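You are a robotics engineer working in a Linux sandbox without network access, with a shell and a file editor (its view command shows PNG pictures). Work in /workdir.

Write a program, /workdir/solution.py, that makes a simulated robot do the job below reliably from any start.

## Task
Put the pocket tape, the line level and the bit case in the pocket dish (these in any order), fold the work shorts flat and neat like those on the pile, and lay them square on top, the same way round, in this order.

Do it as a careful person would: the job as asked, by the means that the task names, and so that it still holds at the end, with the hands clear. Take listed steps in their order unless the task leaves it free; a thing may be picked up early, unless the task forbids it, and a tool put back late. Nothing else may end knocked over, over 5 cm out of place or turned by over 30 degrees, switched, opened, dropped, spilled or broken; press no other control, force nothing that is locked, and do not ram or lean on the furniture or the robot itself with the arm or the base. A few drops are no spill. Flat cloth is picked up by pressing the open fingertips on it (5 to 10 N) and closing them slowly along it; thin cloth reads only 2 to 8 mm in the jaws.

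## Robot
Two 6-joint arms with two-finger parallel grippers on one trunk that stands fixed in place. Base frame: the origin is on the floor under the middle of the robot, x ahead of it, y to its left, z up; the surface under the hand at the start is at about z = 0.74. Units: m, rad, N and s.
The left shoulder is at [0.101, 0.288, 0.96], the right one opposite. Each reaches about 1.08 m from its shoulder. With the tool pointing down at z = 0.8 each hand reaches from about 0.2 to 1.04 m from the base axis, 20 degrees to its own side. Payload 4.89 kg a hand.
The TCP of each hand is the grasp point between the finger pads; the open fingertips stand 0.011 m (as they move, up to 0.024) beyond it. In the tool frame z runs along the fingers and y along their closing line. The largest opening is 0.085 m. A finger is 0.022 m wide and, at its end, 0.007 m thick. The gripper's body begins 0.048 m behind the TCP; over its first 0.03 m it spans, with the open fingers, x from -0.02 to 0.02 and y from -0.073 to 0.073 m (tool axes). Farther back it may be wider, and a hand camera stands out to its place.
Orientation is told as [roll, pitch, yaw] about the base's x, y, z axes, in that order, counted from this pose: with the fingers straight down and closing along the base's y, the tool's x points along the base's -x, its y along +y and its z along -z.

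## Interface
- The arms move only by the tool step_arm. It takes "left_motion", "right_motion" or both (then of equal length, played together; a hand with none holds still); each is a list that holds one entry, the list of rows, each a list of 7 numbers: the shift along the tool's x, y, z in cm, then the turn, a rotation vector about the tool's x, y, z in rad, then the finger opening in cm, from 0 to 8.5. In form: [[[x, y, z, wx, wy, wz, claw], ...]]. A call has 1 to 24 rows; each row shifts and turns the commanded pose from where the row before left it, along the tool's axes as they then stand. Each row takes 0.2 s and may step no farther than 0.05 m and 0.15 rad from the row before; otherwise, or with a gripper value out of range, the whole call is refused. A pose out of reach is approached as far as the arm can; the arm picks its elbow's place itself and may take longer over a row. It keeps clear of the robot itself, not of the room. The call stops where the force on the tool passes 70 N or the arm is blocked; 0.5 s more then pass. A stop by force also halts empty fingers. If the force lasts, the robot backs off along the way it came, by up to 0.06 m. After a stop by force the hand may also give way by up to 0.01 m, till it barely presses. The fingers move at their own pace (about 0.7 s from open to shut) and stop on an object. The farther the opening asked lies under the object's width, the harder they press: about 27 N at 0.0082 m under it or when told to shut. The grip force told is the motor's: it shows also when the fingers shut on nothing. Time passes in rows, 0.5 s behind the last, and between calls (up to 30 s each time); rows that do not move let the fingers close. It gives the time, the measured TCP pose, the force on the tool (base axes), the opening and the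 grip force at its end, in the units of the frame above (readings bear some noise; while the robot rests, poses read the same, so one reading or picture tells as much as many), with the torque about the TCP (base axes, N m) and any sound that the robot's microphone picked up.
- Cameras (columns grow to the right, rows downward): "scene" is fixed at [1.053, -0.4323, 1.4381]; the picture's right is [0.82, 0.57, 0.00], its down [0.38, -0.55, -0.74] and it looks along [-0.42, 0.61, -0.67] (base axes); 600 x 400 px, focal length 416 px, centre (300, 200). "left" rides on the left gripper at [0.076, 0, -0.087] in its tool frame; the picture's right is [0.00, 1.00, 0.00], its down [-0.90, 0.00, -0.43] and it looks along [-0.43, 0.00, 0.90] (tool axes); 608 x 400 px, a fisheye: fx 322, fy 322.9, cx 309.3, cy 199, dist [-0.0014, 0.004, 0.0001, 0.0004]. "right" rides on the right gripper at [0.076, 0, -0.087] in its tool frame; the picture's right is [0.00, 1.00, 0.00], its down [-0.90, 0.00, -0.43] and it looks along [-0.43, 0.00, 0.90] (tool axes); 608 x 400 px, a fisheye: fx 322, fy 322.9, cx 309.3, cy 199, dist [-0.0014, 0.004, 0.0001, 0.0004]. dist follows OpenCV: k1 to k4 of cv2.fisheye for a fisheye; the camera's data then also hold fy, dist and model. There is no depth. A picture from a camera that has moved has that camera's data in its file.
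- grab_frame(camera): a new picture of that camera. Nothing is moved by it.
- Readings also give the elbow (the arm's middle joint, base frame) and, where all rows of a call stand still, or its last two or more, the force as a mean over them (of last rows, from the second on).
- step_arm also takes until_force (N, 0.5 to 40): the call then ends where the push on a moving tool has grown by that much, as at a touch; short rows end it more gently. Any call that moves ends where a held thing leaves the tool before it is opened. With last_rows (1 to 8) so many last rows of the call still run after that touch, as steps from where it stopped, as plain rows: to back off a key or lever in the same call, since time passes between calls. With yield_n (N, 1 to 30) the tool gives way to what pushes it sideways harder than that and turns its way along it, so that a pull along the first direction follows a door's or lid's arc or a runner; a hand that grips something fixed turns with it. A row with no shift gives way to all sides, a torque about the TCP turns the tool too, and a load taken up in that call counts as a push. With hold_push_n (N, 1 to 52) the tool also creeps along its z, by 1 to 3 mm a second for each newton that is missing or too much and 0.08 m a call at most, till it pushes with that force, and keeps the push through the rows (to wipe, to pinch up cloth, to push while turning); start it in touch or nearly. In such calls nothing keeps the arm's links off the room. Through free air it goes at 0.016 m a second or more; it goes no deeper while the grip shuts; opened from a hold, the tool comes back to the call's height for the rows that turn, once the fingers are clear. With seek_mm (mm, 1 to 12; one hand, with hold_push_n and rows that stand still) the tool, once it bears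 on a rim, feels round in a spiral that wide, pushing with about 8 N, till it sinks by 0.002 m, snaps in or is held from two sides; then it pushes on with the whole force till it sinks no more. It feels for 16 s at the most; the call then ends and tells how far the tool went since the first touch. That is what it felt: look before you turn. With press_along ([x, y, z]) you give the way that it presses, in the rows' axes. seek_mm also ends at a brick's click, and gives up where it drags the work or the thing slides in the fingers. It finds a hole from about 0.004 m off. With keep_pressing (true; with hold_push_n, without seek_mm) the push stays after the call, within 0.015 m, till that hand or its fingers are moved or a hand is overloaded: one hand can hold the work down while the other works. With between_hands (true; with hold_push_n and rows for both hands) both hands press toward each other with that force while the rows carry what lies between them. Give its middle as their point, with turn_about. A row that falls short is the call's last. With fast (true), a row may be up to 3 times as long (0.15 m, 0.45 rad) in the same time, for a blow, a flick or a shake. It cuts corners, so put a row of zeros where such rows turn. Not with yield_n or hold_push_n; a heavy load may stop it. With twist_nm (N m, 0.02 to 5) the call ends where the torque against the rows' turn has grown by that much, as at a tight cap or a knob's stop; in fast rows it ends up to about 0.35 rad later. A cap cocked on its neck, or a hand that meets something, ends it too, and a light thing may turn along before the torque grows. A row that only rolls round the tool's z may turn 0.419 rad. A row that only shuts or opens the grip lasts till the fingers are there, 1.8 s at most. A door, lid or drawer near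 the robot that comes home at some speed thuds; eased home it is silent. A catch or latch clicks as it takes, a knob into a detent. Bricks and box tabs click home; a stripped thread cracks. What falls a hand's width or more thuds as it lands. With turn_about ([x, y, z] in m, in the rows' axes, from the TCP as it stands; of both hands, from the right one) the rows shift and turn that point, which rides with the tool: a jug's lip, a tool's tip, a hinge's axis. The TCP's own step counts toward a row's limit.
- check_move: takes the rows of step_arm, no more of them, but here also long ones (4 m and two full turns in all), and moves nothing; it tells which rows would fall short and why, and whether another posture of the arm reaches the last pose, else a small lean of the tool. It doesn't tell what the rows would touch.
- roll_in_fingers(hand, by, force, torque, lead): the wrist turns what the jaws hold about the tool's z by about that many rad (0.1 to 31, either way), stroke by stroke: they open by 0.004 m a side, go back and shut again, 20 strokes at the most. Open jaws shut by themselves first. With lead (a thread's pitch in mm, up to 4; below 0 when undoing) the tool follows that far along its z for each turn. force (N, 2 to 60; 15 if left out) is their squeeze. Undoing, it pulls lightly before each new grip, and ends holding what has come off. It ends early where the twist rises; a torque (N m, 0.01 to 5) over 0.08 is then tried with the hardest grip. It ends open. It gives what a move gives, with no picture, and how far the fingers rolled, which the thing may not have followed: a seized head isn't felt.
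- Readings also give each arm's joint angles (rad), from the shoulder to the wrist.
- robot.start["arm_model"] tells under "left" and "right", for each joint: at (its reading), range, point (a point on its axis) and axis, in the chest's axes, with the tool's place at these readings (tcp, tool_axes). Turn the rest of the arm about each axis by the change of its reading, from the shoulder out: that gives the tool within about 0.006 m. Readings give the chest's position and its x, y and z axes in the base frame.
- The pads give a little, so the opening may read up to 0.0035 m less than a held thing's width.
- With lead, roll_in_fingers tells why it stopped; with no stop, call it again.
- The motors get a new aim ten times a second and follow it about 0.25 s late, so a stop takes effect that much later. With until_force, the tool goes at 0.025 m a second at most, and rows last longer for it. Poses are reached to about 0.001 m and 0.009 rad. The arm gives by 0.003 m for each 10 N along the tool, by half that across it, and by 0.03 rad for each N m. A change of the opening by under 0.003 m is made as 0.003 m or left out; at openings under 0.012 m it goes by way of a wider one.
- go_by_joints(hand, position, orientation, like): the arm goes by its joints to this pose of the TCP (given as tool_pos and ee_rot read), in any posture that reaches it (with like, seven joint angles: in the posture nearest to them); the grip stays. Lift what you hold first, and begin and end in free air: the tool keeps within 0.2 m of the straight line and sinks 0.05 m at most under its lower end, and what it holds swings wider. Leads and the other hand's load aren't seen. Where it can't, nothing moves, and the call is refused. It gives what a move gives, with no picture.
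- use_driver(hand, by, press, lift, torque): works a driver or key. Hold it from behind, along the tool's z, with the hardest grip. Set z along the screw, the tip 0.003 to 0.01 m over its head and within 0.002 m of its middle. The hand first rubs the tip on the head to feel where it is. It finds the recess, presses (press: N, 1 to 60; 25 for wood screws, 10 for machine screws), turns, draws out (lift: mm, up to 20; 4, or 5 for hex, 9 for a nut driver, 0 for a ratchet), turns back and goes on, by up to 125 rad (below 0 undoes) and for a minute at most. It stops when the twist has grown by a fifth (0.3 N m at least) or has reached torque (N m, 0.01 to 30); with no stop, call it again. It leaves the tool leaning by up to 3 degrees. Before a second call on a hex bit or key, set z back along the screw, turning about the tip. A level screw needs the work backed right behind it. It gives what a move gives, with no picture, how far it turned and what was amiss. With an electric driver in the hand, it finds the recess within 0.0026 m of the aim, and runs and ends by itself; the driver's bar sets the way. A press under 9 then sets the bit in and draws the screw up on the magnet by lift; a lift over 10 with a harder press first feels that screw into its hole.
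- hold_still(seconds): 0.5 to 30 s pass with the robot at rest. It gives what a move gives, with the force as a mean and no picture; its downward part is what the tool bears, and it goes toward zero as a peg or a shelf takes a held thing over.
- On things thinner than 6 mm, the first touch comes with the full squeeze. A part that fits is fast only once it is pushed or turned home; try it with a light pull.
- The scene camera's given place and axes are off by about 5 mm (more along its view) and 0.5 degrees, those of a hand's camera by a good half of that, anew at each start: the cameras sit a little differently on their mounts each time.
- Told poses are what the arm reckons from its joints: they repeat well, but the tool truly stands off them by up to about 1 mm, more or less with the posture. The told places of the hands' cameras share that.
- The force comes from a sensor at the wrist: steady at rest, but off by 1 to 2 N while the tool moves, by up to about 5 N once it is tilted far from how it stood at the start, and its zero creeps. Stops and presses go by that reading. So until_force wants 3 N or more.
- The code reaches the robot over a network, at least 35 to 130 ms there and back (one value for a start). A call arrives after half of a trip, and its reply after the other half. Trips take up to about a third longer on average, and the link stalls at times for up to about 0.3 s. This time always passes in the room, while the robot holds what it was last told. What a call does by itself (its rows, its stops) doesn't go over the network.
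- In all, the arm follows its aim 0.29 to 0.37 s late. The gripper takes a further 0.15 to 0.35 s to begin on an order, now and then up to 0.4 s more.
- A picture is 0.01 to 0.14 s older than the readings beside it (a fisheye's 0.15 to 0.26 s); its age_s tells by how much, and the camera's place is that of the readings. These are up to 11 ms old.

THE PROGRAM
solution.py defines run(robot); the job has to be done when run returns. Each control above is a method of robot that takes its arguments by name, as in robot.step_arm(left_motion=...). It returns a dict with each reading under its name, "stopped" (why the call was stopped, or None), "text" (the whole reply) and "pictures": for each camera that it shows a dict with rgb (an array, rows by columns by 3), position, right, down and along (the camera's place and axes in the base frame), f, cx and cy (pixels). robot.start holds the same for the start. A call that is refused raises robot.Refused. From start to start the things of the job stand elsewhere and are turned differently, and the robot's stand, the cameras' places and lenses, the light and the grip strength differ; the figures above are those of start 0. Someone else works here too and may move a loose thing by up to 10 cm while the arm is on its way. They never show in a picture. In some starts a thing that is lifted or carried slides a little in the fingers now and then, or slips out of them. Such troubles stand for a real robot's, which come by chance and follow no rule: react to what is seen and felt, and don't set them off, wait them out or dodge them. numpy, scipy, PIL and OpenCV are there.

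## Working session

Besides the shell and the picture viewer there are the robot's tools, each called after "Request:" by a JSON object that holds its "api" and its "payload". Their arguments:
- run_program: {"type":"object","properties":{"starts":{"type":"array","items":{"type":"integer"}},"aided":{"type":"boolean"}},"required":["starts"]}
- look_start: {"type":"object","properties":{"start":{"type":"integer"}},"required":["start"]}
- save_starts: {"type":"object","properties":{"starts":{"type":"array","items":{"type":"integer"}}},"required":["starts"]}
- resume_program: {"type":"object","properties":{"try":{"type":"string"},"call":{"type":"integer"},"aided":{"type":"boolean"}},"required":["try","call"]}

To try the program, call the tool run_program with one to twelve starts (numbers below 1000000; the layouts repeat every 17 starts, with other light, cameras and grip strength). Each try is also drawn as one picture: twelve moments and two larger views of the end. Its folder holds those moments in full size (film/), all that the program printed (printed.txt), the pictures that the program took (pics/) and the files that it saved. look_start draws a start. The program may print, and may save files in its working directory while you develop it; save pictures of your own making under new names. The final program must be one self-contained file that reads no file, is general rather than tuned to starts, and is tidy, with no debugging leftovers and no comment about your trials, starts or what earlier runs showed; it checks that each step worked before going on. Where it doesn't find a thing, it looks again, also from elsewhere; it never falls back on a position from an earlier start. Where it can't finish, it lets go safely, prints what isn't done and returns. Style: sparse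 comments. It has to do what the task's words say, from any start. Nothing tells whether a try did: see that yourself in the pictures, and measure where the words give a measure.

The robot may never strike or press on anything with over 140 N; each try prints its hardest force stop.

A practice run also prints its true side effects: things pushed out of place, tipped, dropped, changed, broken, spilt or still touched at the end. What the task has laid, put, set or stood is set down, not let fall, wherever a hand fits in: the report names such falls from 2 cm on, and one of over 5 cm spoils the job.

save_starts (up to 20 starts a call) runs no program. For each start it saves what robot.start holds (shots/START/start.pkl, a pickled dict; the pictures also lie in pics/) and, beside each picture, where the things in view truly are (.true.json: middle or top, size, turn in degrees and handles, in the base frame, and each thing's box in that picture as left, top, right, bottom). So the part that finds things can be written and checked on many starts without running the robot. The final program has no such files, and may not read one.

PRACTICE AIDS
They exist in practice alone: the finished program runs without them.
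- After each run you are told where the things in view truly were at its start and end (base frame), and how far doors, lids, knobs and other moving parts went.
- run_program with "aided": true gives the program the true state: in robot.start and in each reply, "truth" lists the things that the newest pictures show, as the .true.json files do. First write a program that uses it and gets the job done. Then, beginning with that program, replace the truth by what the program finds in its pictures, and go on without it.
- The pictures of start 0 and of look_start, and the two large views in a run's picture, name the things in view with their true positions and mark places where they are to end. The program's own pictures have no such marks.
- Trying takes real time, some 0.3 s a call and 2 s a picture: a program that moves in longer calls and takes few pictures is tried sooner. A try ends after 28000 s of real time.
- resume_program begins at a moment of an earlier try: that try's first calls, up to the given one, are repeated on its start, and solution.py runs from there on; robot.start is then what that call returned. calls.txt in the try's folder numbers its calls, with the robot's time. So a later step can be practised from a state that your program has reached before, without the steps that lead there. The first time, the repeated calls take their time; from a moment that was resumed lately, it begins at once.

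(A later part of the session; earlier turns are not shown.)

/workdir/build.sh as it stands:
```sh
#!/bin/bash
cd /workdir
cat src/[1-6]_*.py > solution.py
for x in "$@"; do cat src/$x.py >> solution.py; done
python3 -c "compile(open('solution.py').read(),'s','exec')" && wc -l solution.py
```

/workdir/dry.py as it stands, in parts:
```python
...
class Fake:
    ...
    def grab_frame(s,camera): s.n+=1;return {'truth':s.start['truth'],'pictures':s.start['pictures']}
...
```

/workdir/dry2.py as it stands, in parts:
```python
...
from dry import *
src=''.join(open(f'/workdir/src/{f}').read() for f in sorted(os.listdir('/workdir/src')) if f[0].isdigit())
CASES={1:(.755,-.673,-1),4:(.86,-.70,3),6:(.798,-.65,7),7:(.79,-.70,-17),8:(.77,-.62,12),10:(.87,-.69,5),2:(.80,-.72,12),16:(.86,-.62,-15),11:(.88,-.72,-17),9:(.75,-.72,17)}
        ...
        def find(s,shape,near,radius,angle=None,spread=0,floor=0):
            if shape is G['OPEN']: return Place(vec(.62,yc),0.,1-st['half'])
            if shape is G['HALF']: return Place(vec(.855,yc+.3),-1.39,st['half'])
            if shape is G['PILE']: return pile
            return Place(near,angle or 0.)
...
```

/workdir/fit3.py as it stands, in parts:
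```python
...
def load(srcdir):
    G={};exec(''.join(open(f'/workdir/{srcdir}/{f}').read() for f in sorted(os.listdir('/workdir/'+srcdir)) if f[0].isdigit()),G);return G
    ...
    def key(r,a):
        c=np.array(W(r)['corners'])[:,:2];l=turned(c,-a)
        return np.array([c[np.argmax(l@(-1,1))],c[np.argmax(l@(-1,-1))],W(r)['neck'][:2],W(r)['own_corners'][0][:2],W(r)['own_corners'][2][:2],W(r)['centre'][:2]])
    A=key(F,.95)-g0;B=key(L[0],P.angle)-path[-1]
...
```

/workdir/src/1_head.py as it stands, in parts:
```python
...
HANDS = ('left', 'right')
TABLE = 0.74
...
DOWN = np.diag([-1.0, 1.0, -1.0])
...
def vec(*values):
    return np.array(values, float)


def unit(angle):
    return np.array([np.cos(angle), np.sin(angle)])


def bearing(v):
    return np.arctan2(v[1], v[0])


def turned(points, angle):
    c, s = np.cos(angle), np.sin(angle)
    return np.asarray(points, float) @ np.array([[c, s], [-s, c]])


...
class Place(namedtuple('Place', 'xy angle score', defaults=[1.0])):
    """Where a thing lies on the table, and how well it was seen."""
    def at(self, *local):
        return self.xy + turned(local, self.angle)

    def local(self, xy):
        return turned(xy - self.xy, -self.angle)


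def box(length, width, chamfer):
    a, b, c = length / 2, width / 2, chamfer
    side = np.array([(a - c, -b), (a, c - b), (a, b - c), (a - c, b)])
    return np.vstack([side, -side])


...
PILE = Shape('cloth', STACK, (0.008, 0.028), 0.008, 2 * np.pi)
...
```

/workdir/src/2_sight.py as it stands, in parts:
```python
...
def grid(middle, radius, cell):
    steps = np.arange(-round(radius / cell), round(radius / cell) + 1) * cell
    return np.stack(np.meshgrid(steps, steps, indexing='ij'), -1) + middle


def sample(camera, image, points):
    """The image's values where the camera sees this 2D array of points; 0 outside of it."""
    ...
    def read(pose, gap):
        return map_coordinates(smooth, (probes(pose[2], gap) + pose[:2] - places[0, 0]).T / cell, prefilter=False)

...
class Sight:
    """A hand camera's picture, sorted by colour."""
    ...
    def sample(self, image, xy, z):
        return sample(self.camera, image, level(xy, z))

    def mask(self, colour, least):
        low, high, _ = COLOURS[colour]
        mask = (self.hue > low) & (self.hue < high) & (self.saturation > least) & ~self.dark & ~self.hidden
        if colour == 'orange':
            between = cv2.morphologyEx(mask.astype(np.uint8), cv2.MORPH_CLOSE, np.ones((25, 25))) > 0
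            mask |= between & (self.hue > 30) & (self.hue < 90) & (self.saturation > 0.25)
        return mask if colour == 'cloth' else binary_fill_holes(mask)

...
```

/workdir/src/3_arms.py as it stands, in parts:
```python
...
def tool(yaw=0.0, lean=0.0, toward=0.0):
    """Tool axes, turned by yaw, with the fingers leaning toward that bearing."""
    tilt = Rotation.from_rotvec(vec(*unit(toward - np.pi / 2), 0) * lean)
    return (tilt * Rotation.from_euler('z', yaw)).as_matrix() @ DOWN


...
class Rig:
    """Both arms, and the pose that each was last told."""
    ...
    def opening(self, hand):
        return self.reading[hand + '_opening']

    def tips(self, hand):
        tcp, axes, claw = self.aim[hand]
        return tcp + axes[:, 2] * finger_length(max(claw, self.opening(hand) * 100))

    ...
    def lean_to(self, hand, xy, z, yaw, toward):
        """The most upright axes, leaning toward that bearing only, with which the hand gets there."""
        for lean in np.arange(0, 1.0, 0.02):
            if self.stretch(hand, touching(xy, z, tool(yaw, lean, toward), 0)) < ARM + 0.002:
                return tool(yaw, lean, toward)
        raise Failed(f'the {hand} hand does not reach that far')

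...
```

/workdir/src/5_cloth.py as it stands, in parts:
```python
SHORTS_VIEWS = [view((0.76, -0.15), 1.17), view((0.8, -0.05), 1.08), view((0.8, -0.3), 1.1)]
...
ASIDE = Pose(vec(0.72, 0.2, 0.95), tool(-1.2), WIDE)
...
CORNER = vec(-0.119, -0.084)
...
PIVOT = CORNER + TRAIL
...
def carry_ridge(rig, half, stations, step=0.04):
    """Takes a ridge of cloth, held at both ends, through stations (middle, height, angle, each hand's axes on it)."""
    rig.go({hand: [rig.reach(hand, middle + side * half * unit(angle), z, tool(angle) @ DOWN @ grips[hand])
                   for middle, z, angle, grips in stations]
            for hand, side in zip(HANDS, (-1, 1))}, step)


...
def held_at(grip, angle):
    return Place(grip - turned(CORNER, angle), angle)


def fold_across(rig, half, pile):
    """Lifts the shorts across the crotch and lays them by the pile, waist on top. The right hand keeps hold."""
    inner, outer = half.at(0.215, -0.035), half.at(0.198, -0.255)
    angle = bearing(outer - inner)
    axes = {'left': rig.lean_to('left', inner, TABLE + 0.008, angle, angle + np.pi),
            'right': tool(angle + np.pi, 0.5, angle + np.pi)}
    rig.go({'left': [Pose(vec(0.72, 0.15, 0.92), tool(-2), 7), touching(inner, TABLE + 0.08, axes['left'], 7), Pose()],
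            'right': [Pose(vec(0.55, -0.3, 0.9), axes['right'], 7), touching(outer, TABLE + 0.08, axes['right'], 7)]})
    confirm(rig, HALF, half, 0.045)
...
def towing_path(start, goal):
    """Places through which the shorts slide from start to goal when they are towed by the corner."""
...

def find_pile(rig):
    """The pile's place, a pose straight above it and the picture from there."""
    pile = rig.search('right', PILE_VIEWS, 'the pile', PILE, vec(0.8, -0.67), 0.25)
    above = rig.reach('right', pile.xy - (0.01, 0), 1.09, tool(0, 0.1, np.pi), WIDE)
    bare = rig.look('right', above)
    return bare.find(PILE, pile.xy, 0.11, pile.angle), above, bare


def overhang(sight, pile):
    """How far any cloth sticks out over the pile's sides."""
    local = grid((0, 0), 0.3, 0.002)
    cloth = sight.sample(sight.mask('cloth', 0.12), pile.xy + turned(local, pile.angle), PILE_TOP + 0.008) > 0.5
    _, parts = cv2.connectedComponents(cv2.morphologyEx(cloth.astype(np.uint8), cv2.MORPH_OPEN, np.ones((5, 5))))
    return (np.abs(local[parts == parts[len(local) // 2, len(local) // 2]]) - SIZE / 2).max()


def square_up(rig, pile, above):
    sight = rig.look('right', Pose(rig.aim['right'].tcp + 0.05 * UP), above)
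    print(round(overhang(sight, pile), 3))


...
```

View /workdir/runs/014_start4/film.png

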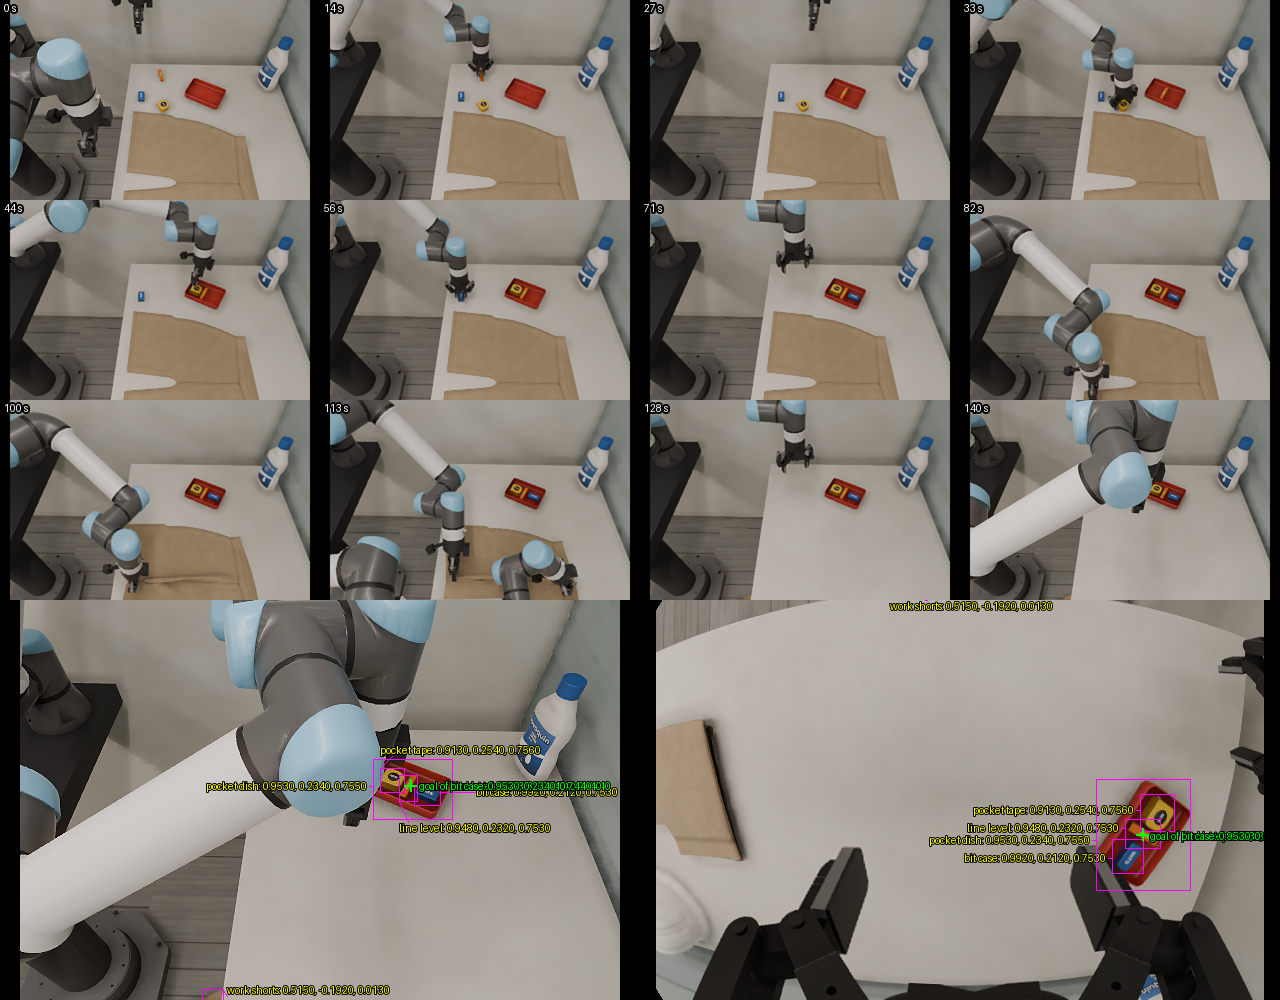

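```bash
cd /workdir && sed -n 57,62p runs/014_start4/calls.txt; cat > src/dev.py <<'E'


def _main(robot):
    rig=Rig(robot)
    for h in HANDS: rig.aim[h]=rig.aim[h]._replace(claw=0)
    shorts=Place(vec(.6195,-.1935),0.001)
    l,r=rig.tips('left'),rig.tips('right');print(l,r)
    angle, along = 0.003, 0.45
    shorts=Place(vec(l[0]-.04,-.1935),angle)
    hem, waist, half = shorts.at(0.04, 0), shorts.at(along, 0), (along - 0.04) / 2
    sideways = tool(angle, 0.6, angle - np.pi / 2)
    forward = rig.lean_to('right', waist, TABLE + 0.004, angle, angle)
    laid, middle = -1.3, (hem + waist) / 2
    way = unit(laid + np.pi / 2)
    end = vec(0.865, middle[1] + 0.05)
    start, hung = end - 0.4 * way, middle - (0.14, 0)
    low = {'left': tool(-angle) @ DOWN @ sideways, 'right': tool(-angle) @ DOWN @ forward}
    rising, high = {**low, 'right': tool(0, 0.3)}, {'left': tool(), 'right': tool(0, 0.3)}
    st=[(middle - (0.04, 0), TABLE + 0.09, angle, low),(middle - (0.08, 0), TABLE + 0.19, angle / 2 - 0.25, rising),(hung, TABLE + 0.3, -0.6, rising)]+ [(hung + (start - hung) * t, TABLE + 0.32, -0.6 + (laid + 0.6) * t, high) for t in (0.33, 0.66, 1)]
    for s in st:
        try: carry_ridge(rig,half,[s])
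        except Failed as e: print(e)
        R=rig.reading
        print(R['time_s'],[(R[h+'_force'],R[h+'_opening'],R[h+'_gripper_force']) for h in HANDS],np.linalg.norm(vec(*R['left_tool_pos'])-R['right_tool_pos']).round(3))
        robot.grab_frame(camera='scene')
        if rig.opening('left')<.001 or rig.opening('right')<.001: break
E
./build.sh dbg dev
```

```text
57 102.3 s step_arm
58 104.0 s step_arm
59 112.8 s step_arm
60 116.5 s step_arm
61 118.6 s step_arm
62 119.9 s step_arm
811 solution.py
```

Request:
{"api": "resume_program", "payload": {"try": "014_start4", "call": 59, "aided": true}}

```text
start 4: the program ran to its end; ended at 119 s after 8 calls; force stops 0; side effects: ws shorts on the floor; picture: runs/015_start4/film.png
truly, at the start (base frame, m): pocket tape middle [0.755, 0.159, 0.752], turned -57.0 degrees; dish top [0.953, 0.234, 0.744], turned -118.0 degrees; line level middle [0.739, 0.356, 0.749], turned -77.0 degrees; bit case middle [0.649, 0.212, 0.749], turned -86.0 degrees; work shorts middle [0.858, -0.19, 0.743], its own corners (two of the hem, then the upper outer ends) [[0.62, 0.127, 0.747], [0.62, -0.507, 0.746], [1.1, -0.388, 0.747], [1.099, 0.005, 0.751]], the middle of its top edge [1.1, -0.19, 0.742], 100% lying open; pocket dish middle [0.953, 0.234, 0.755], turned -118.0 degrees
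truly, at the end (base frame, m): pocket tape middle [0.913, 0.254, 0.756], turned -27.0 degrees; dish top [0.953, 0.234, 0.744], turned -118.0 degrees; line level middle [0.948, 0.232, 0.753], turned -118.0 degrees; bit case middle [0.992, 0.212, 0.753], turned -28.0 degrees; work shorts middle [0.602, -0.215, 0.308], its own corners (two of the hem, then the upper outer ends) [[0.638, -0.093, 0.121], [0.74, -0.366, 0.129], [0.482, -0.335, 0.483], [0.44, -0.077, 0.403]], the middle of its top edge [0.418, -0.201, 0.485], 35% lying open; folded shorts middle [0.867, -0.666, 0.764], turned -88.0 degrees
[ 0.6572397  -0.19379193  0.76835142] [ 1.08166758 -0.1914907   0.74894269]
114.2 [([1.4, -1.1, 0.0], 0.0075, 5.3), ([-0.5, -0.6, -1.7], 0.0082, 8.4)] 0.397
116.0 [([0.8, -1.3, -1.2], 0.0071, 5.5), ([-0.5, 0.4, -1.1], 0.0082, 6.9)] 0.404
117.7 [([0.3, -0.8, -1.4], 0.0071, 4.4), ([-1.1, 0.4, -1.8], 0.0075, 6.7)] 0.403
stopped in row 5 (right hand): the held thing left the tool; the commanded pose is now the measured one
119.4 [([0.1, 0.0, 0.0], 0.0, 22.6), ([-0.1, -0.3, -1.1], 0.0, 30.9)] 0.402
```

```bash
cd /workdir && ls runs/015_start4/pics runs/015_start4/film; python3 - <<'E'
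import cv2,glob,numpy as np
f=sorted(glob.glob('runs/015_start4/film/*.png')+glob.glob('runs/015_start4/film/*.jpg'))
p=sorted(glob.glob('runs/015_start4/pics/*scene*.png'))
ims=[cv2.resize(cv2.imread(x),(600,400)) for x in (p[-4:]+f[-3:])]
ims=(ims+[ims[0]*0]*6)[:6]
cv2.imwrite('v/a.png',np.vstack([np.hstack(ims[:3]),np.hstack(ims[3:])]))
E
```

```text
runs/015_start4/film:
00_0s.png
01_14s.png
02_27s.png
03_39s.png
04_50s.png
05_63s.png
06_71s.png
07_82s.png
08_100s.png
09_114s.png
10_118s.png
11_119s.png

runs/015_start4/pics:
078_scene.json
078_scene.png
080_scene.json
080_scene.png
082_scene.json
082_scene.png
084_scene.json
084_scene.png
```

View /workdir/v/a.png

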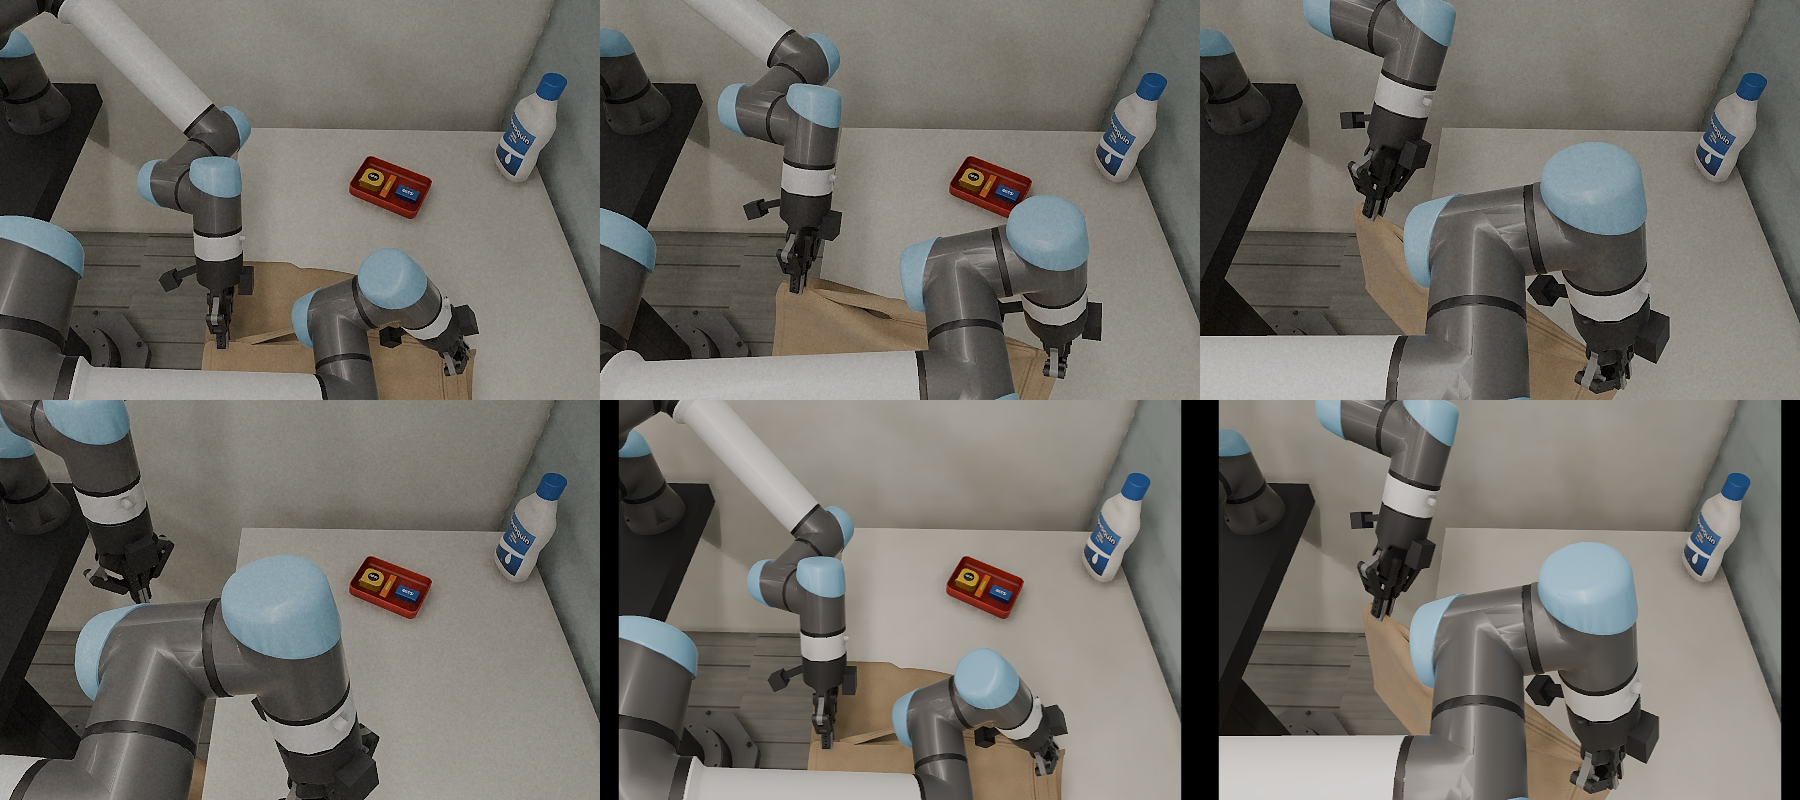

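```bash
cd /workdir && head -40 runs/009_start1/printed.txt | cut -c1-220; grep -l "left the tool" runs/*/printed.txt runs/*/log.txt; for s in 2 7 31 33 11; do grep -E "carry_ridge|pinch" runs/014_start$s/log.txt | grep -o "op[0-9.]*" | tr '\n' ' '; echo; done
```

```text
1 1 7 0.88 1 keep 0.8
  pile call 2 [[.62,.177,.747],[.62,-.457,.746],[1.1,-.338,.747],[1.099,.055,.751]] [1.1,-.14,.742] .758
pinch 5 12.0 l:z0.7662 F6.0 op18.5 r:z0.8997 F-2.1 op60.3 
pinch 8 20.0 l:z0.7661 F9.4 op3.6 r:z0.8998 F-2.3 op60.3 
pinch 11 32.3 l:z0.7881 F-1.8 op3.6 r:z0.7685 F7.4 op8.3 
  hang call 13 [[.416,.066,.807],[.391,.058,.806],[.539,-.407,.884],[.572,-.392,.889]] [.541,-.417,1.066] 1.085
laid 14 42.0 l:z0.7791 F0.3 op3.6 r:z0.7797 F-0.6 op6.8 
  held call 15 [[.565,.104,.738],[.556,.102,.747],[.761,-.347,.758],[.768,-.343,.743]] [.928,-.309,.766] .781
  half call 17 [[.565,.104,.738],[.556,.102,.747],[.76,-.347,.758],[.768,-.343,.743]] [.948,-.303,.748] .767
pinch 20 56.2 l:z0.769 F10.3 op8.1 r:z0.8408 F-1.2 op69.9 
pinch 22 61.3 l:z0.7692 F9.0 op7.5 r:z0.7702 F10.5 op9.1 
laid2 24 70.0 l:z0.7886 F-0.7 op6.0 r:z0.7878 F1.8 op5.7 
  folded call 26 [[1.024,-.287,.749],[.972,-.317,.741],[1.009,-.148,.762],[1.007,-.136,.746]] [.868,-.015,.755] .79
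  plan [ 0.92373412 -0.53622552] 0.9810610511773287
  d1 call 28 [[1.072,-.454,.748],[1.018,-.484,.741],[1.042,-.319,.761],[1.04,-.307,.745]] [.89,-.2,.755] .823
  plan [ 0.84566728 -0.71046483] 0.6265663193528703
  d2 call 30 [[1.017,-.713,.746],[.957,-.707,.741],[1.065,-.591,.762],[1.07,-.578,.745]] [1.007,-.406,.755] .824
placed 31 82.3 l:z1.08 F-0.8 op85.3 r:z0.8159 F3.4 op6.0 
  d3 call 32 [[.792,-.866,.75],[.774,-.838,.743],[.898,-.81,.758],[.911,-.8,.744]] [.971,-.63,.755] .819
  placed call 34 [[.791,-.865,.748],[.772,-.838,.742],[.898,-.81,.756],[.91,-.8,.743]] [.97,-.63,.753] .812
pile [ 0.755 -0.673] -0.017 waist [ 0.893 -0.714] [ 0.897 -0.517]
runs/006_start10/printed.txt
runs/006_start8/printed.txt
runs/008_start1/printed.txt
runs/008_start6/printed.txt
runs/009_start7/printed.txt
runs/010_start9/printed.txt
runs/011_start1/printed.txt
runs/011_start7/printed.txt
runs/014_start4/printed.txt
runs/015_start4/printed.txt
runs/010_start9/log.txt
runs/011_start1/log.txt
runs/011_start7/log.txt
runs/014_start4/log.txt
runs/015_start4/log.txt
op85.2 op19.2 op70.8 op7.6 op60.4 op9.6 op4.0 op8.0 op4.0 op8.0 op70.0 op8.4 op70.0 op6.8 op7.2 op6.0 op7.2 op6.0 
op85.1 op17.9 op70.4 op5.5 op60.5 op8.7 op4.8 op8.0 op5.5 op8.0 op69.9 op8.5 op69.9 op10.8 op7.1 op6.9 op7.1 op6.9 
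op85.1 op19.8 op70.7 op6.8 op60.4 op8.0 op3.4 op6.8 op4.2 op7.2 op69.9 op9.5 op70.3 op9.5 op8.0 op7.6 op8.0 op7.6 
op85.3 op18.4 op70.5 op5.1 op60.5 op8.4 op3.5 op6.5 op3.5 op6.5 op69.9 op8.1 op70.5 op8.4 op7.3 op7.3 op7.3 op7.3 
op85.1 op19.6 op69.6 op3.5 op60.5 op8.4 op3.5 op6.6 op3.5 op7.3 op70.3 op8.8 op70.3 op10.9 op7.7 op7.7 op7.7 op7.7 
```

```bash
cd /workdir && for f in 006_start10 006_start8 008_start1 008_start6 009_start7; do echo == $f; grep -B3 -A1 "left the tool" runs/$f/printed.txt | cut -c1-200 | head -8; done; for f in 010_start9 011_start1 011_start7; do echo == $f; grep -B3 "left the tool" runs/$f/log.txt | cut -c1-170; done; python3 - <<'E'
import pickle,glob
for d in ('009_start1','009_start8','008_start7'):
    for f in sorted(glob.glob(f'runs/{d}/*.pkl')):
        r=pickle.load(open(f,'rb'))
        if 'left_gripper_force' in r: print(d,f.split('/')[-1],[(r[h+'_opening'],r[h+'_gripper_force']) for h in('left','right')])
E
```

```text
== 006_start10
pinch 8.7 l [0.6409, 0.0886, 0.7667] F[0.1, 1.8, 7.7] op 0.0088 r [0.6408, -0.4693, 0.7664] F[-0.6, -1.9, 8.9] op 0.0068 
off left [0.0793 0.0001 0.    ] st position: [-0.0, 0.0001, 0.96]
chest axes: [[1.0, 0.0, 0.0], [0.0, 1.0, 0.0], [0.0, 0.0, 1.0]]
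stopped in row 5 (left hand): the held thing left the tool; the commanded pose is now the measured one
off right [0.0789 0.0008 0.0005] st position: [-0.0, 0.0001, 0.96]
chest axes: [[1.0, 0.0, 0.0], [0.0, 1.0, 0.0], [0.0, 0.0, 1.0]]
stopped in row 5 (left hand): the held thing left the tool; the commanded pose is now the measured one
STOP stopped in row 5 (left hand): the held thing left the tool; the commanded pose is now the measured one
== 006_start8
pinch 8.8 l [0.6404, 0.1923, 0.7666] F[-0.3, 3.0, 6.6] op 0.0013 r [0.6407, -0.3727, 0.7659] F[-0.3, -2.6, 6.6] op 0.0 
off left [ 1.07e-01 -1.00e-04  6.00e-04]  [-0.0001, -0.0001, 0.96]
chest axes: [[1.0, 0.0, 0.0001], [0.0, 1.0, 0.0], [-0.0001, 0.0, 1.0]]
stopped in row 4 (right hand): the held thing left the tool; the commanded pose is now the measured one
off right [ 0.1072 -0.0003  0.0014]  [-0.0001, -0.0001, 0.96]
chest axes: [[1.0, 0.0, 0.0001], [0.0, 1.0, 0.0], [-0.0001, 0.0, 1.0]]
stopped in row 4 (right hand): the held thing left the tool; the commanded pose is now the measured one
STOP stopped in row 4 (right hand): the held thing left the tool; the commanded pose is now the measured one
== 008_start1
pinch 3 12.9 l:z0.7658 F7.8 op0.0 r:z0.9007 F-1.7 op60.3 
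off left [-0.0002 -0.0049 -0.0113] []
off right [-0.0237 -0.0424  0.0215] []
STOP stopped in row 4 (left hand): the held thing left the tool; the commanded pose is now the measured one
pinch 7 24.6 l:z0.7783 F-1.9 op0.0 r:z0.7692 F8.3 op8.1 
== 008_start6
pinch 3 17.6 l:z0.7666 F8.2 op0.0 r:z0.9001 F-0.6 op60.5 
off left [-0.0002 -0.0019 -0.007 ] []
off right [-0.013  -0.0234  0.012 ] []
STOP stopped in row 5 (left hand): the held thing left the tool; the commanded pose is now the measured one
pinch 7 31.0 l:z0.7835 F1.5 op0.0 r:z0.7673 F8.1 op6.7 
--
laid 11 41.9 l:z0.78 F-0.1 op0.0 r:z0.7769 F0.5 op6.5 
  half call 13 [[.851,-.139,.744],[.625,-.425,.743],[.82,-.41,.746],[.767,-.338,.743]] [.934,-.266,.76] .807
== 009_start7
  folded call 27 [[1.023,-.329,.743],[1.0,-.363,.741],[1.016,-.215,.757],[1.01,-.19,.746]] [.883,-.076,.765] .797
scoop 28 95.4 l:z1.081 F0.3 op85.1 r:z0.7828 F0.6 op0.7 
off right [-0.0582  0.0776  0.0016] []
STOP stopped in row 8 (right hand): the held thing left the tool; the commanded pose is now the measured one
  plan [ 0.98545352 -0.59089015] 1.2236961208662789
== 010_start9
6 8.5 pick l[0.738, 0.288, 0.802] F0.5 op37.6 
7 10.9 pick l[0.738, 0.288, 0.767] F-0.2 op37.6 
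8 12.7 pick l[0.738, 0.288, 0.767] F-0.2 op16.1 
9 14.2 pick l[0.738, 0.289, 0.811] F-0.6 op0.0 stopped in row 2 (left hand): the held thing left the tool; the commanded pose is now the measured one
== 011_start1
44 122.5 pinch r[0.671, -0.574, 0.792] F9.7 op0.0 
45 124.8 take r[0.672, -0.574, 0.859] F-0.3 op49.9 
46 126.1 pinch r[0.672, -0.574, 0.808] F0.0 op49.9 
47 129.8 pinch r[0.672, -0.574, 0.794] F4.2 op0.8 stopped in row 7 (right hand): the held thing left the tool; the commanded pose is now the measured one
== 011_start7
38 116.0 lay_on_pile r[0.795, -0.719, 1.099] F-0.9 op84.9 
39 look right lay_on_pile<_main<_run_code
40 119.9 pinch r[0.766, -0.584, 0.807] F-1.0 op49.9 
41 123.5 pinch r[0.766, -0.584, 0.794] F3.6 op16.3 stopped in row 5 (right hand): the held thing left the tool; the commanded pose is now the measured one
```

```bash
cd /workdir
cat > stest.py <<'E'
import pickle,json,glob,sys,os,re
exec(''.join(open(f'/workdir/src/{f}').read() for f in sorted(os.listdir('/workdir/src')) if f[0].isdigit()))
rows=[];raw=[]
for d in sorted(glob.glob(f'runs/{sys.argv[1]}*'),key=lambda d:int(re.findall(r'\d+',d)[1])):
    R=[pickle.load(open(f,'rb')) for f in sorted(glob.glob(d+'/c*.pkl'))]
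    L=[r for r in R if r['who'].startswith('lay_on')]
    if not L: continue
    b=[r for r in R if r['who'].startswith('find_pile')][-1];P=Sight(b['pictures']['right']).find(PILE,vec(.8,-.67),.2)
    ims=[]
    for r in L:
        s=Sight(r['pictures']['left']);g=grid((0.03,0.06),.24,.0018)[::-1,::-1];xy=P.xy+turned(g,P.angle)
        im=np.ascontiguousarray(s.sample(s.camera['rgb'],xy,.765).astype(np.uint8)[:,:,::-1])
        m=(s.sample(s.mask('cloth',.1),xy,.765)>.5).astype(np.uint8)
        cv2.drawContours(im,cv2.findContours(m,cv2.RETR_LIST,cv2.CHAIN_APPROX_NONE)[0],-1,(0,255,0),1)
        px=lambda q:tuple(int(round(v)) for v in((g[0,0]-P.local(q))/.0018)[::-1])
        cv2.polylines(im,[np.array([px(P.at(*q)) for q in box(.278,.317,0)])],True,(255,0,0),1)
        for w in [t for t in r['truth'] if t['name']=='work shorts']:
            for q in w['corners']+[w['neck']]: cv2.circle(im,px(vec(*q[:2])),2,(0,0,255),-1)
        cv2.putText(im,d[5:],(3,12),0,.4,(0,0,255),1);ims.append(im)
    rows.append(np.vstack(ims));raw.append(L[0]['pictures']['left']['rgb'][:,:,::-1])
cv2.imwrite('v/a.png',np.hstack(rows));cv2.imwrite('v/b.png',np.hstack(raw[:3]))
E
python3 stest.py 014
```

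```text
(no output)
```

View /workdir/v/a.png

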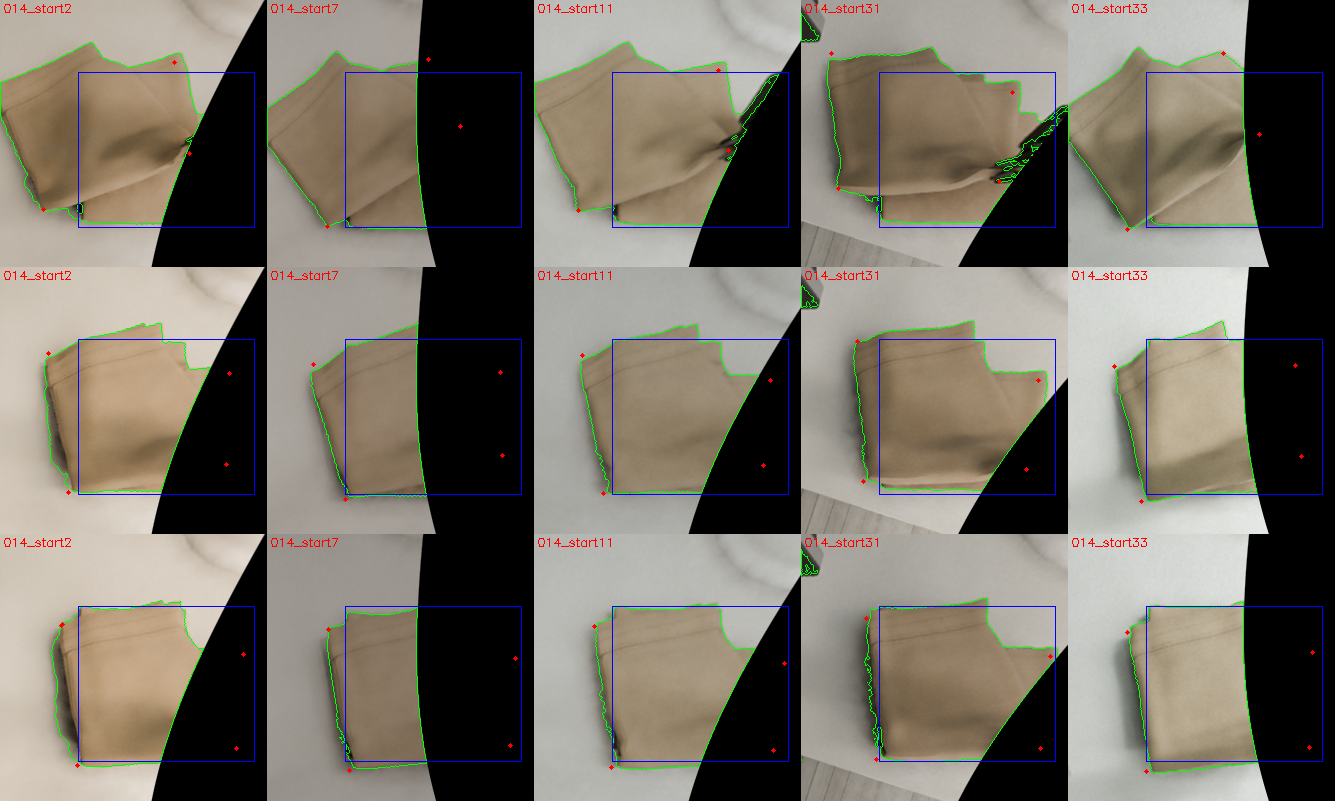

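View /workdir/v/b.png

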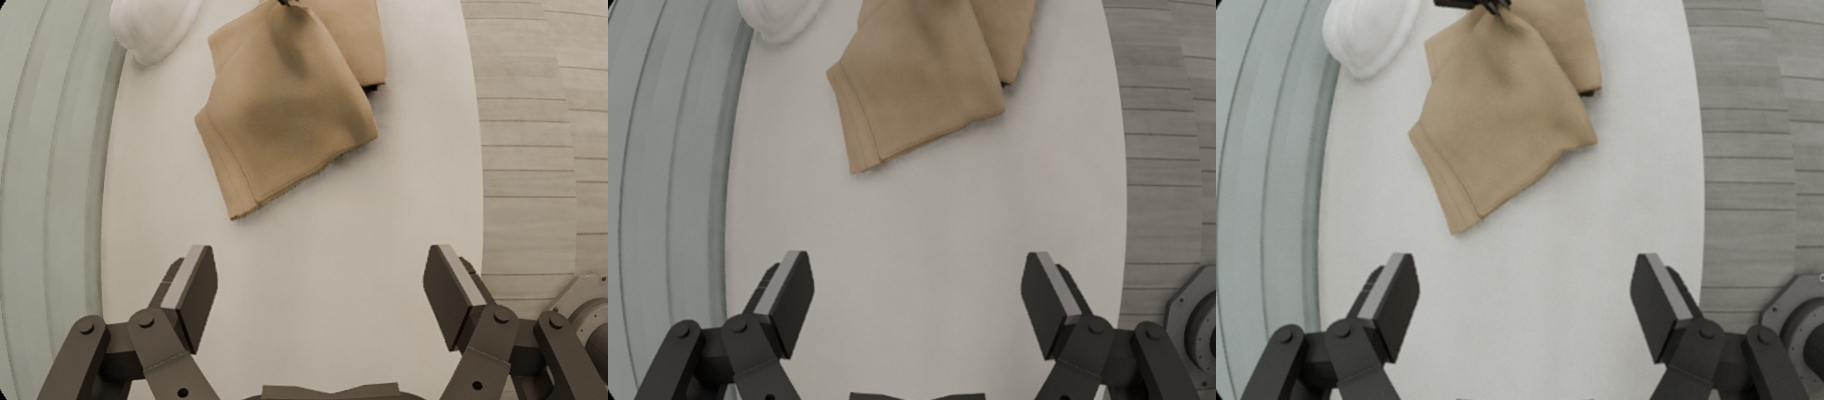

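```bash
cd /workdir && cat > etest3.py <<'E'
import pickle,json,glob,sys,os,re
exec(''.join(open(f'/workdir/src/{f}').read() for f in sorted(os.listdir('/workdir/src')) if f[0].isdigit()))
ims=[];f=lambda q:str(tuple(int(round(v)) for v in q)).replace(' ','')
def key(w,T,a=0):
    c=T.local(np.array(w['corners']+w['own_corners']+[w['neck']])[:,:2])*1e3;l=turned(c,-a)
    return c[np.argmax(l@(-1,1))],c[np.argmax(l@(-1,-1))],c[8],c[4],c[5],c[6],c[7]
for d in sorted(sum((glob.glob(f'runs/{a}*') for a in sys.argv[1].split(',')),[]),key=lambda d:(d[:8],int(re.findall(r'\d+',d)[1]))):
    R=[pickle.load(open(g,'rb')) for g in sorted(glob.glob(d+'/c*.pkl'))]
    L=[r for r in R if 'square_up' in r['who']]
    if not L: continue
    b=[r for r in R if r['who'].startswith('find_pile')][-1];bare=Sight(b['pictures']['right'])
    P=bare.find(PILE,vec(.8,-.67),.2)
    W=lambda r:[t for t in r['truth'] if t['name']=='work shorts'][0]
    for k,r in enumerate(L):
        s=Sight(r['pictures']['right'])
        msg=f'{d[5:]} {k} pile {P.xy.round(2)} {P.angle:.2f} oh {overhang(s,P):.3f}'
        if r['truth']:
            t=max([t for t in b['truth'] if t['name']=='folded shorts'],key=lambda t:t['centre'][2]);T=Place(vec(*t['centre'][:2]),np.radians(t['yaw']+90))
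            NL,NR,neck,h1,h2,w1,w2=key(W(r),T)
            msg+=f" NL{f(NL)} NR{f(NR)} neck{f(neck)} hem{f(h1)}{f(h2)} waist{f(w1)}{f(w2)} top {W(r)['top_z']} left {bearing(neck-NL):.3f} near {bearing(NL-NR)-np.pi/2:.3f}"
            if len(sys.argv)>2:
              for q in [r for r in R if r['who'].startswith(('lay_on','fold_across'))]:
                tcp,axes,_=q['aim']['right'];g=(tcp+axes[:,2]*.024)[:2];c=np.array(W(q)['corners'])[:,:2]
                nk=vec(*W(q)['neck'][:2]);a=bearing(nk-g)-.72;NL,NR,neck,h1,h2,w1,w2=key(W(q),Place(g,a));a+=bearing(neck-NL)
                NL,NR,neck,h1,h2,w1,w2=key(W(q),Place(g,a))
                msg+=f"\n      grip{f(P.local(g)*1e3)} left {a-P.angle:.3f} NL{f(NL)} NR{f(NR)} neck{f(neck)} hem{f(h1)} waist{f(w1)}"
        print(msg)
        g=grid((0.0,0),.2,.0015)[::-1,::-1];im=np.ascontiguousarray(s.sample(s.camera['rgb'],P.xy+turned(g,P.angle),.784).astype(np.uint8)[:,:,::-1])
        px=lambda q:tuple(int(round(v)) for v in((g[0,0]-P.local(q))/.0015)[::-1])
        cv2.polylines(im,[np.array([px(P.at(*q)) for q in box(.278,.317,0)])],True,(255,0,0),1)
        cv2.putText(im,d[5:]+f' {k}',(3,12),0,.4,(0,0,255),1);ims.append((k,im))
ims=[i for k,i in sorted(ims,key=lambda a:a[0])]
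while len(ims)%6: ims.append(ims[0]*0)
cv2.imwrite('v/a.png',np.vstack([np.hstack(ims[i:i+6]) for i in range(0,len(ims),6)]))
E
python3 etest3.py 014 v
```

```text
014_start2 0 pile [ 0.84 -0.72] 0.10 oh 0.032 NL(-151,161) NR(-132,-123) neck(103,192) hem(52,-136)(36,-130) waist(128,-2)(130,23) top 0.808 left 0.122 near 0.065
      grip(93,323) left 0.957 NL(1,244) NR(-1,-48) neck(248,244) hem(160,-77) waist(251,49)
      grip(-19,-1) left 0.365 NL(-3,239) NR(-1,-41) neck(247,239) hem(161,-75) waist(248,46)
      grip(-92,-66) left 0.142 NL(-8,246) NR(0,-42) neck(243,246) hem(162,-69) waist(252,57)
      grip(-119,-84) left 0.107 NL(-1,247) NR(-1,-42) neck(253,247) hem(165,-72) waist(255,52)
014_start7 0 pile [ 0.8  -0.72] -0.30 oh 0.025 NL(-152,153) NR(-128,-138) neck(100,192) hem(49,-146)(46,-143) waist(129,-2)(126,21) top 0.805 left 0.151 near 0.082
      grip(-5,343) left 1.285 NL(-9,238) NR(-7,-68) neck(236,238) hem(125,-91) waist(240,44)
      grip(1,-2) left 0.588 NL(-8,238) NR(9,-61) neck(240,238) hem(142,-81) waist(248,43)
      grip(-84,-71) left 0.233 NL(-10,239) NR(3,-55) neck(240,239) hem(149,-85) waist(249,50)
      grip(-116,-83) left 0.151 NL(-3,238) NR(-3,-55) neck(253,238) hem(150,-88) waist(251,42)
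014_start11 0 pile [ 0.85 -0.69] 0.16 oh 0.029 NL(-151,162) NR(-142,-125) neck(104,191) hem(33,-151)(27,-142) waist(123,-4)(126,14) top 0.802 left 0.114 near 0.032
      grip(99,318) left 0.879 NL(-2,241) NR(-9,-50) neck(247,241) hem(139,-93) waist(245,45)
      grip(-21,-2) left 0.372 NL(-1,239) NR(1,-53) neck(249,239) hem(143,-88) waist(248,44)
      grip(-91,-66) left 0.146 NL(-12,246) NR(-4,-46) neck(240,246) hem(146,-82) waist(248,58)
      grip(-119,-84) left 0.121 NL(-1,246) NR(-5,-46) neck(255,246) hem(147,-85) waist(253,49)
014_start31 0 pile [ 0.79 -0.73] 0.32 oh 0.027 NL(-136,161) NR(-132,-129) neck(118,181) hem(52,-150)(34,-148) waist(131,-12)(128,-5) top 0.81 left 0.077 near 0.012
      grip(206,279) left 0.704 NL(-3,243) NR(-2,-53) neck(244,243) hem(156,-82) waist(243,52)
      grip(-59,-11) left 0.055 NL(4,243) NR(0,-47) neck(246,243) hem(159,-78) waist(247,52)
      grip(-99,-59) left 0.044 NL(-6,247) NR(3,-47) neck(246,247) hem(162,-76) waist(250,59)
      grip(-119,-84) left 0.069 NL(1,248) NR(0,-47) neck(255,248) hem(164,-77) waist(254,55)
014_start33 0 pile [ 0.8 -0.6] -0.27 oh 0.027 NL(-159,160) NR(-135,-131) neck(93,193) hem(54,-141)(40,-144) waist(123,2)(115,7) top 0.803 left 0.128 near 0.083
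      grip(4,343) left 1.257 NL(-14,244) NR(-5,-55) neck(235,244) hem(159,-82) waist(244,54)
      grip(0,-2) left 0.574 NL(-14,241) NR(1,-52) neck(238,241) hem(159,-75) waist(246,52)
      grip(-85,-70) left 0.200 NL(-19,246) NR(3,-52) neck(230,246) hem(166,-73) waist(247,63)
      grip(-119,-84) left 0.134 NL(-6,246) NR(-1,-52) neck(247,246) hem(166,-79) waist(252,53)
```

View /workdir/v/a.png

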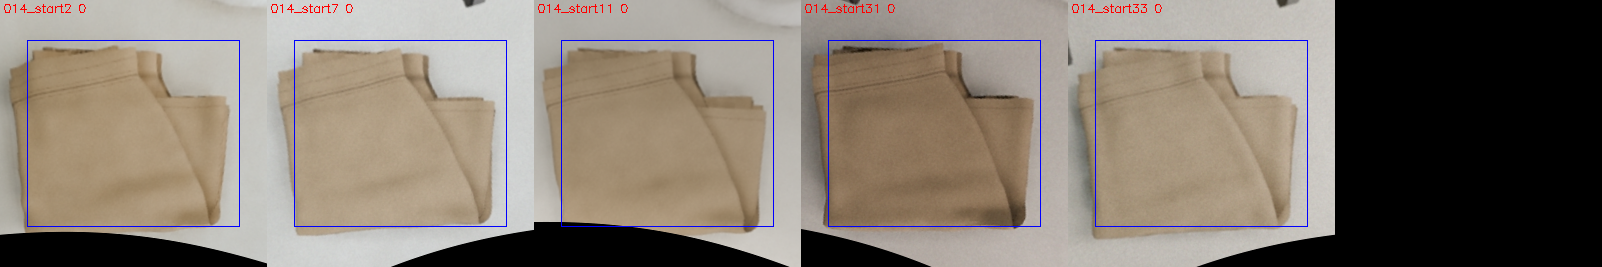

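```bash
cd /workdir && cp -r src src_014 && cat > fit4.py <<'E'
import pickle,json,glob,sys,os,re
from scipy.optimize import least_squares
exec(''.join(open(f'/workdir/src_014/{f}').read() for f in sorted(os.listdir('/workdir/src_014')) if f[0].isdigit()))
H={2:(.957,.365,.142,.107),7:(1.285,.588,.233,.151),11:(.879,.372,.146,.121),31:(.704,.055,.044,.069),33:(1.257,.574,.2,.134)}
D=[]
for s,h in H.items():
    R=[pickle.load(open(f,'rb')) for f in sorted(glob.glob(f'runs/014_start{s}/c*.pkl'))]
    b=[r for r in R if r['who'].startswith('find_pile')][-1];P=Sight(b['pictures']['right']).find(PILE,vec(.8,-.67),.2)
    sh=held_at(vec(.9,P.xy[1]+.33),1.035);legs=[];g=sh.at(*CORNER)
    for rest in(.11,.045,0):
        path=towing_path(sh,P);path=path[:np.argmin([abs(np.linalg.norm(p.at(*PIVOT)-P.at(*PIVOT))-rest) for p in path])+1]
        legs.append([P.local(sh.at(*CORNER))]+[P.local(p.at(*CORNER)) for p in path]);sh=path[-1]
    D.append((legs,h));print(s,[(np.array(l)*1e3).round().astype(int).tolist() for l in legs[1:]])
def sim(way,a,off,L,soft):
    # pivot trails the grip; the body's heading lags by soft * sideways pull
    w=way[0]+unit(a+off)*L
    for p,q in zip(way,way[1:]):
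        for t in np.linspace(0,1,11)[1:]:
            g=p+(q-p)*t;w=g+(w-g)/np.linalg.norm(w-g)*L
    return bearing(w-g)-off
def res(x):
    o=[]
    for legs,h in D:
        a=h[0]
        for l,t in zip(legs,h[1:]):
            a=sim(l,a,*x,0);o.append(a-t)
    return np.array(o)
r=least_squares(res,[.8,.14]);print(r.x.round(3));print(r.fun.reshape(-1,3).round(3))
for name,k0 in(('from pause1',1),('from pause2',2)):
    def res2(x):
        return np.array([sim(sum(legs[k0:],[]),h[k0],*x,0)-h[3] for legs,h in D])
    r=least_squares(res2,[.8,.14]);print(name,r.x.round(3),r.fun.round(3))
E
python3 fit4.py
```

```text
2 [[[-20, -1], [-42, -25], [-66, -47], [-92, -66]], [[-92, -66], [-101, -72], [-110, -78], [-119, -84]]]
7 [[[1, -2], [-23, -29], [-51, -52], [-83, -71]], [[-83, -71], [-95, -76], [-107, -80], [-119, -84]]]
11 [[[-21, -1], [-43, -25], [-67, -46], [-92, -66]], [[-92, -66], [-101, -72], [-110, -78], [-119, -84]]]
31 [[[-59, -11], [-80, -35], [-99, -59]], [[-99, -59], [-106, -67], [-113, -76], [-119, -84]]]
33 [[[0, -2], [-25, -29], [-53, -52], [-85, -70]], [[-85, -70], [-96, -75], [-107, -80], [-119, -84]]]
[0.807 0.152]
[[ 0.005  0.018 -0.021]
 [ 0.047  0.019 -0.047]
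 [-0.023  0.008 -0.038]
 [-0.011  0.01  -0.007]
 [ 0.038  0.038 -0.032]]
from pause1 [0.812 0.181] [ 0.007 -0.011  0.003 -0.005  0.006]
from pause2 [0.66 0.23] [ 0.005  0.002 -0.004 -0.    -0.003]
```

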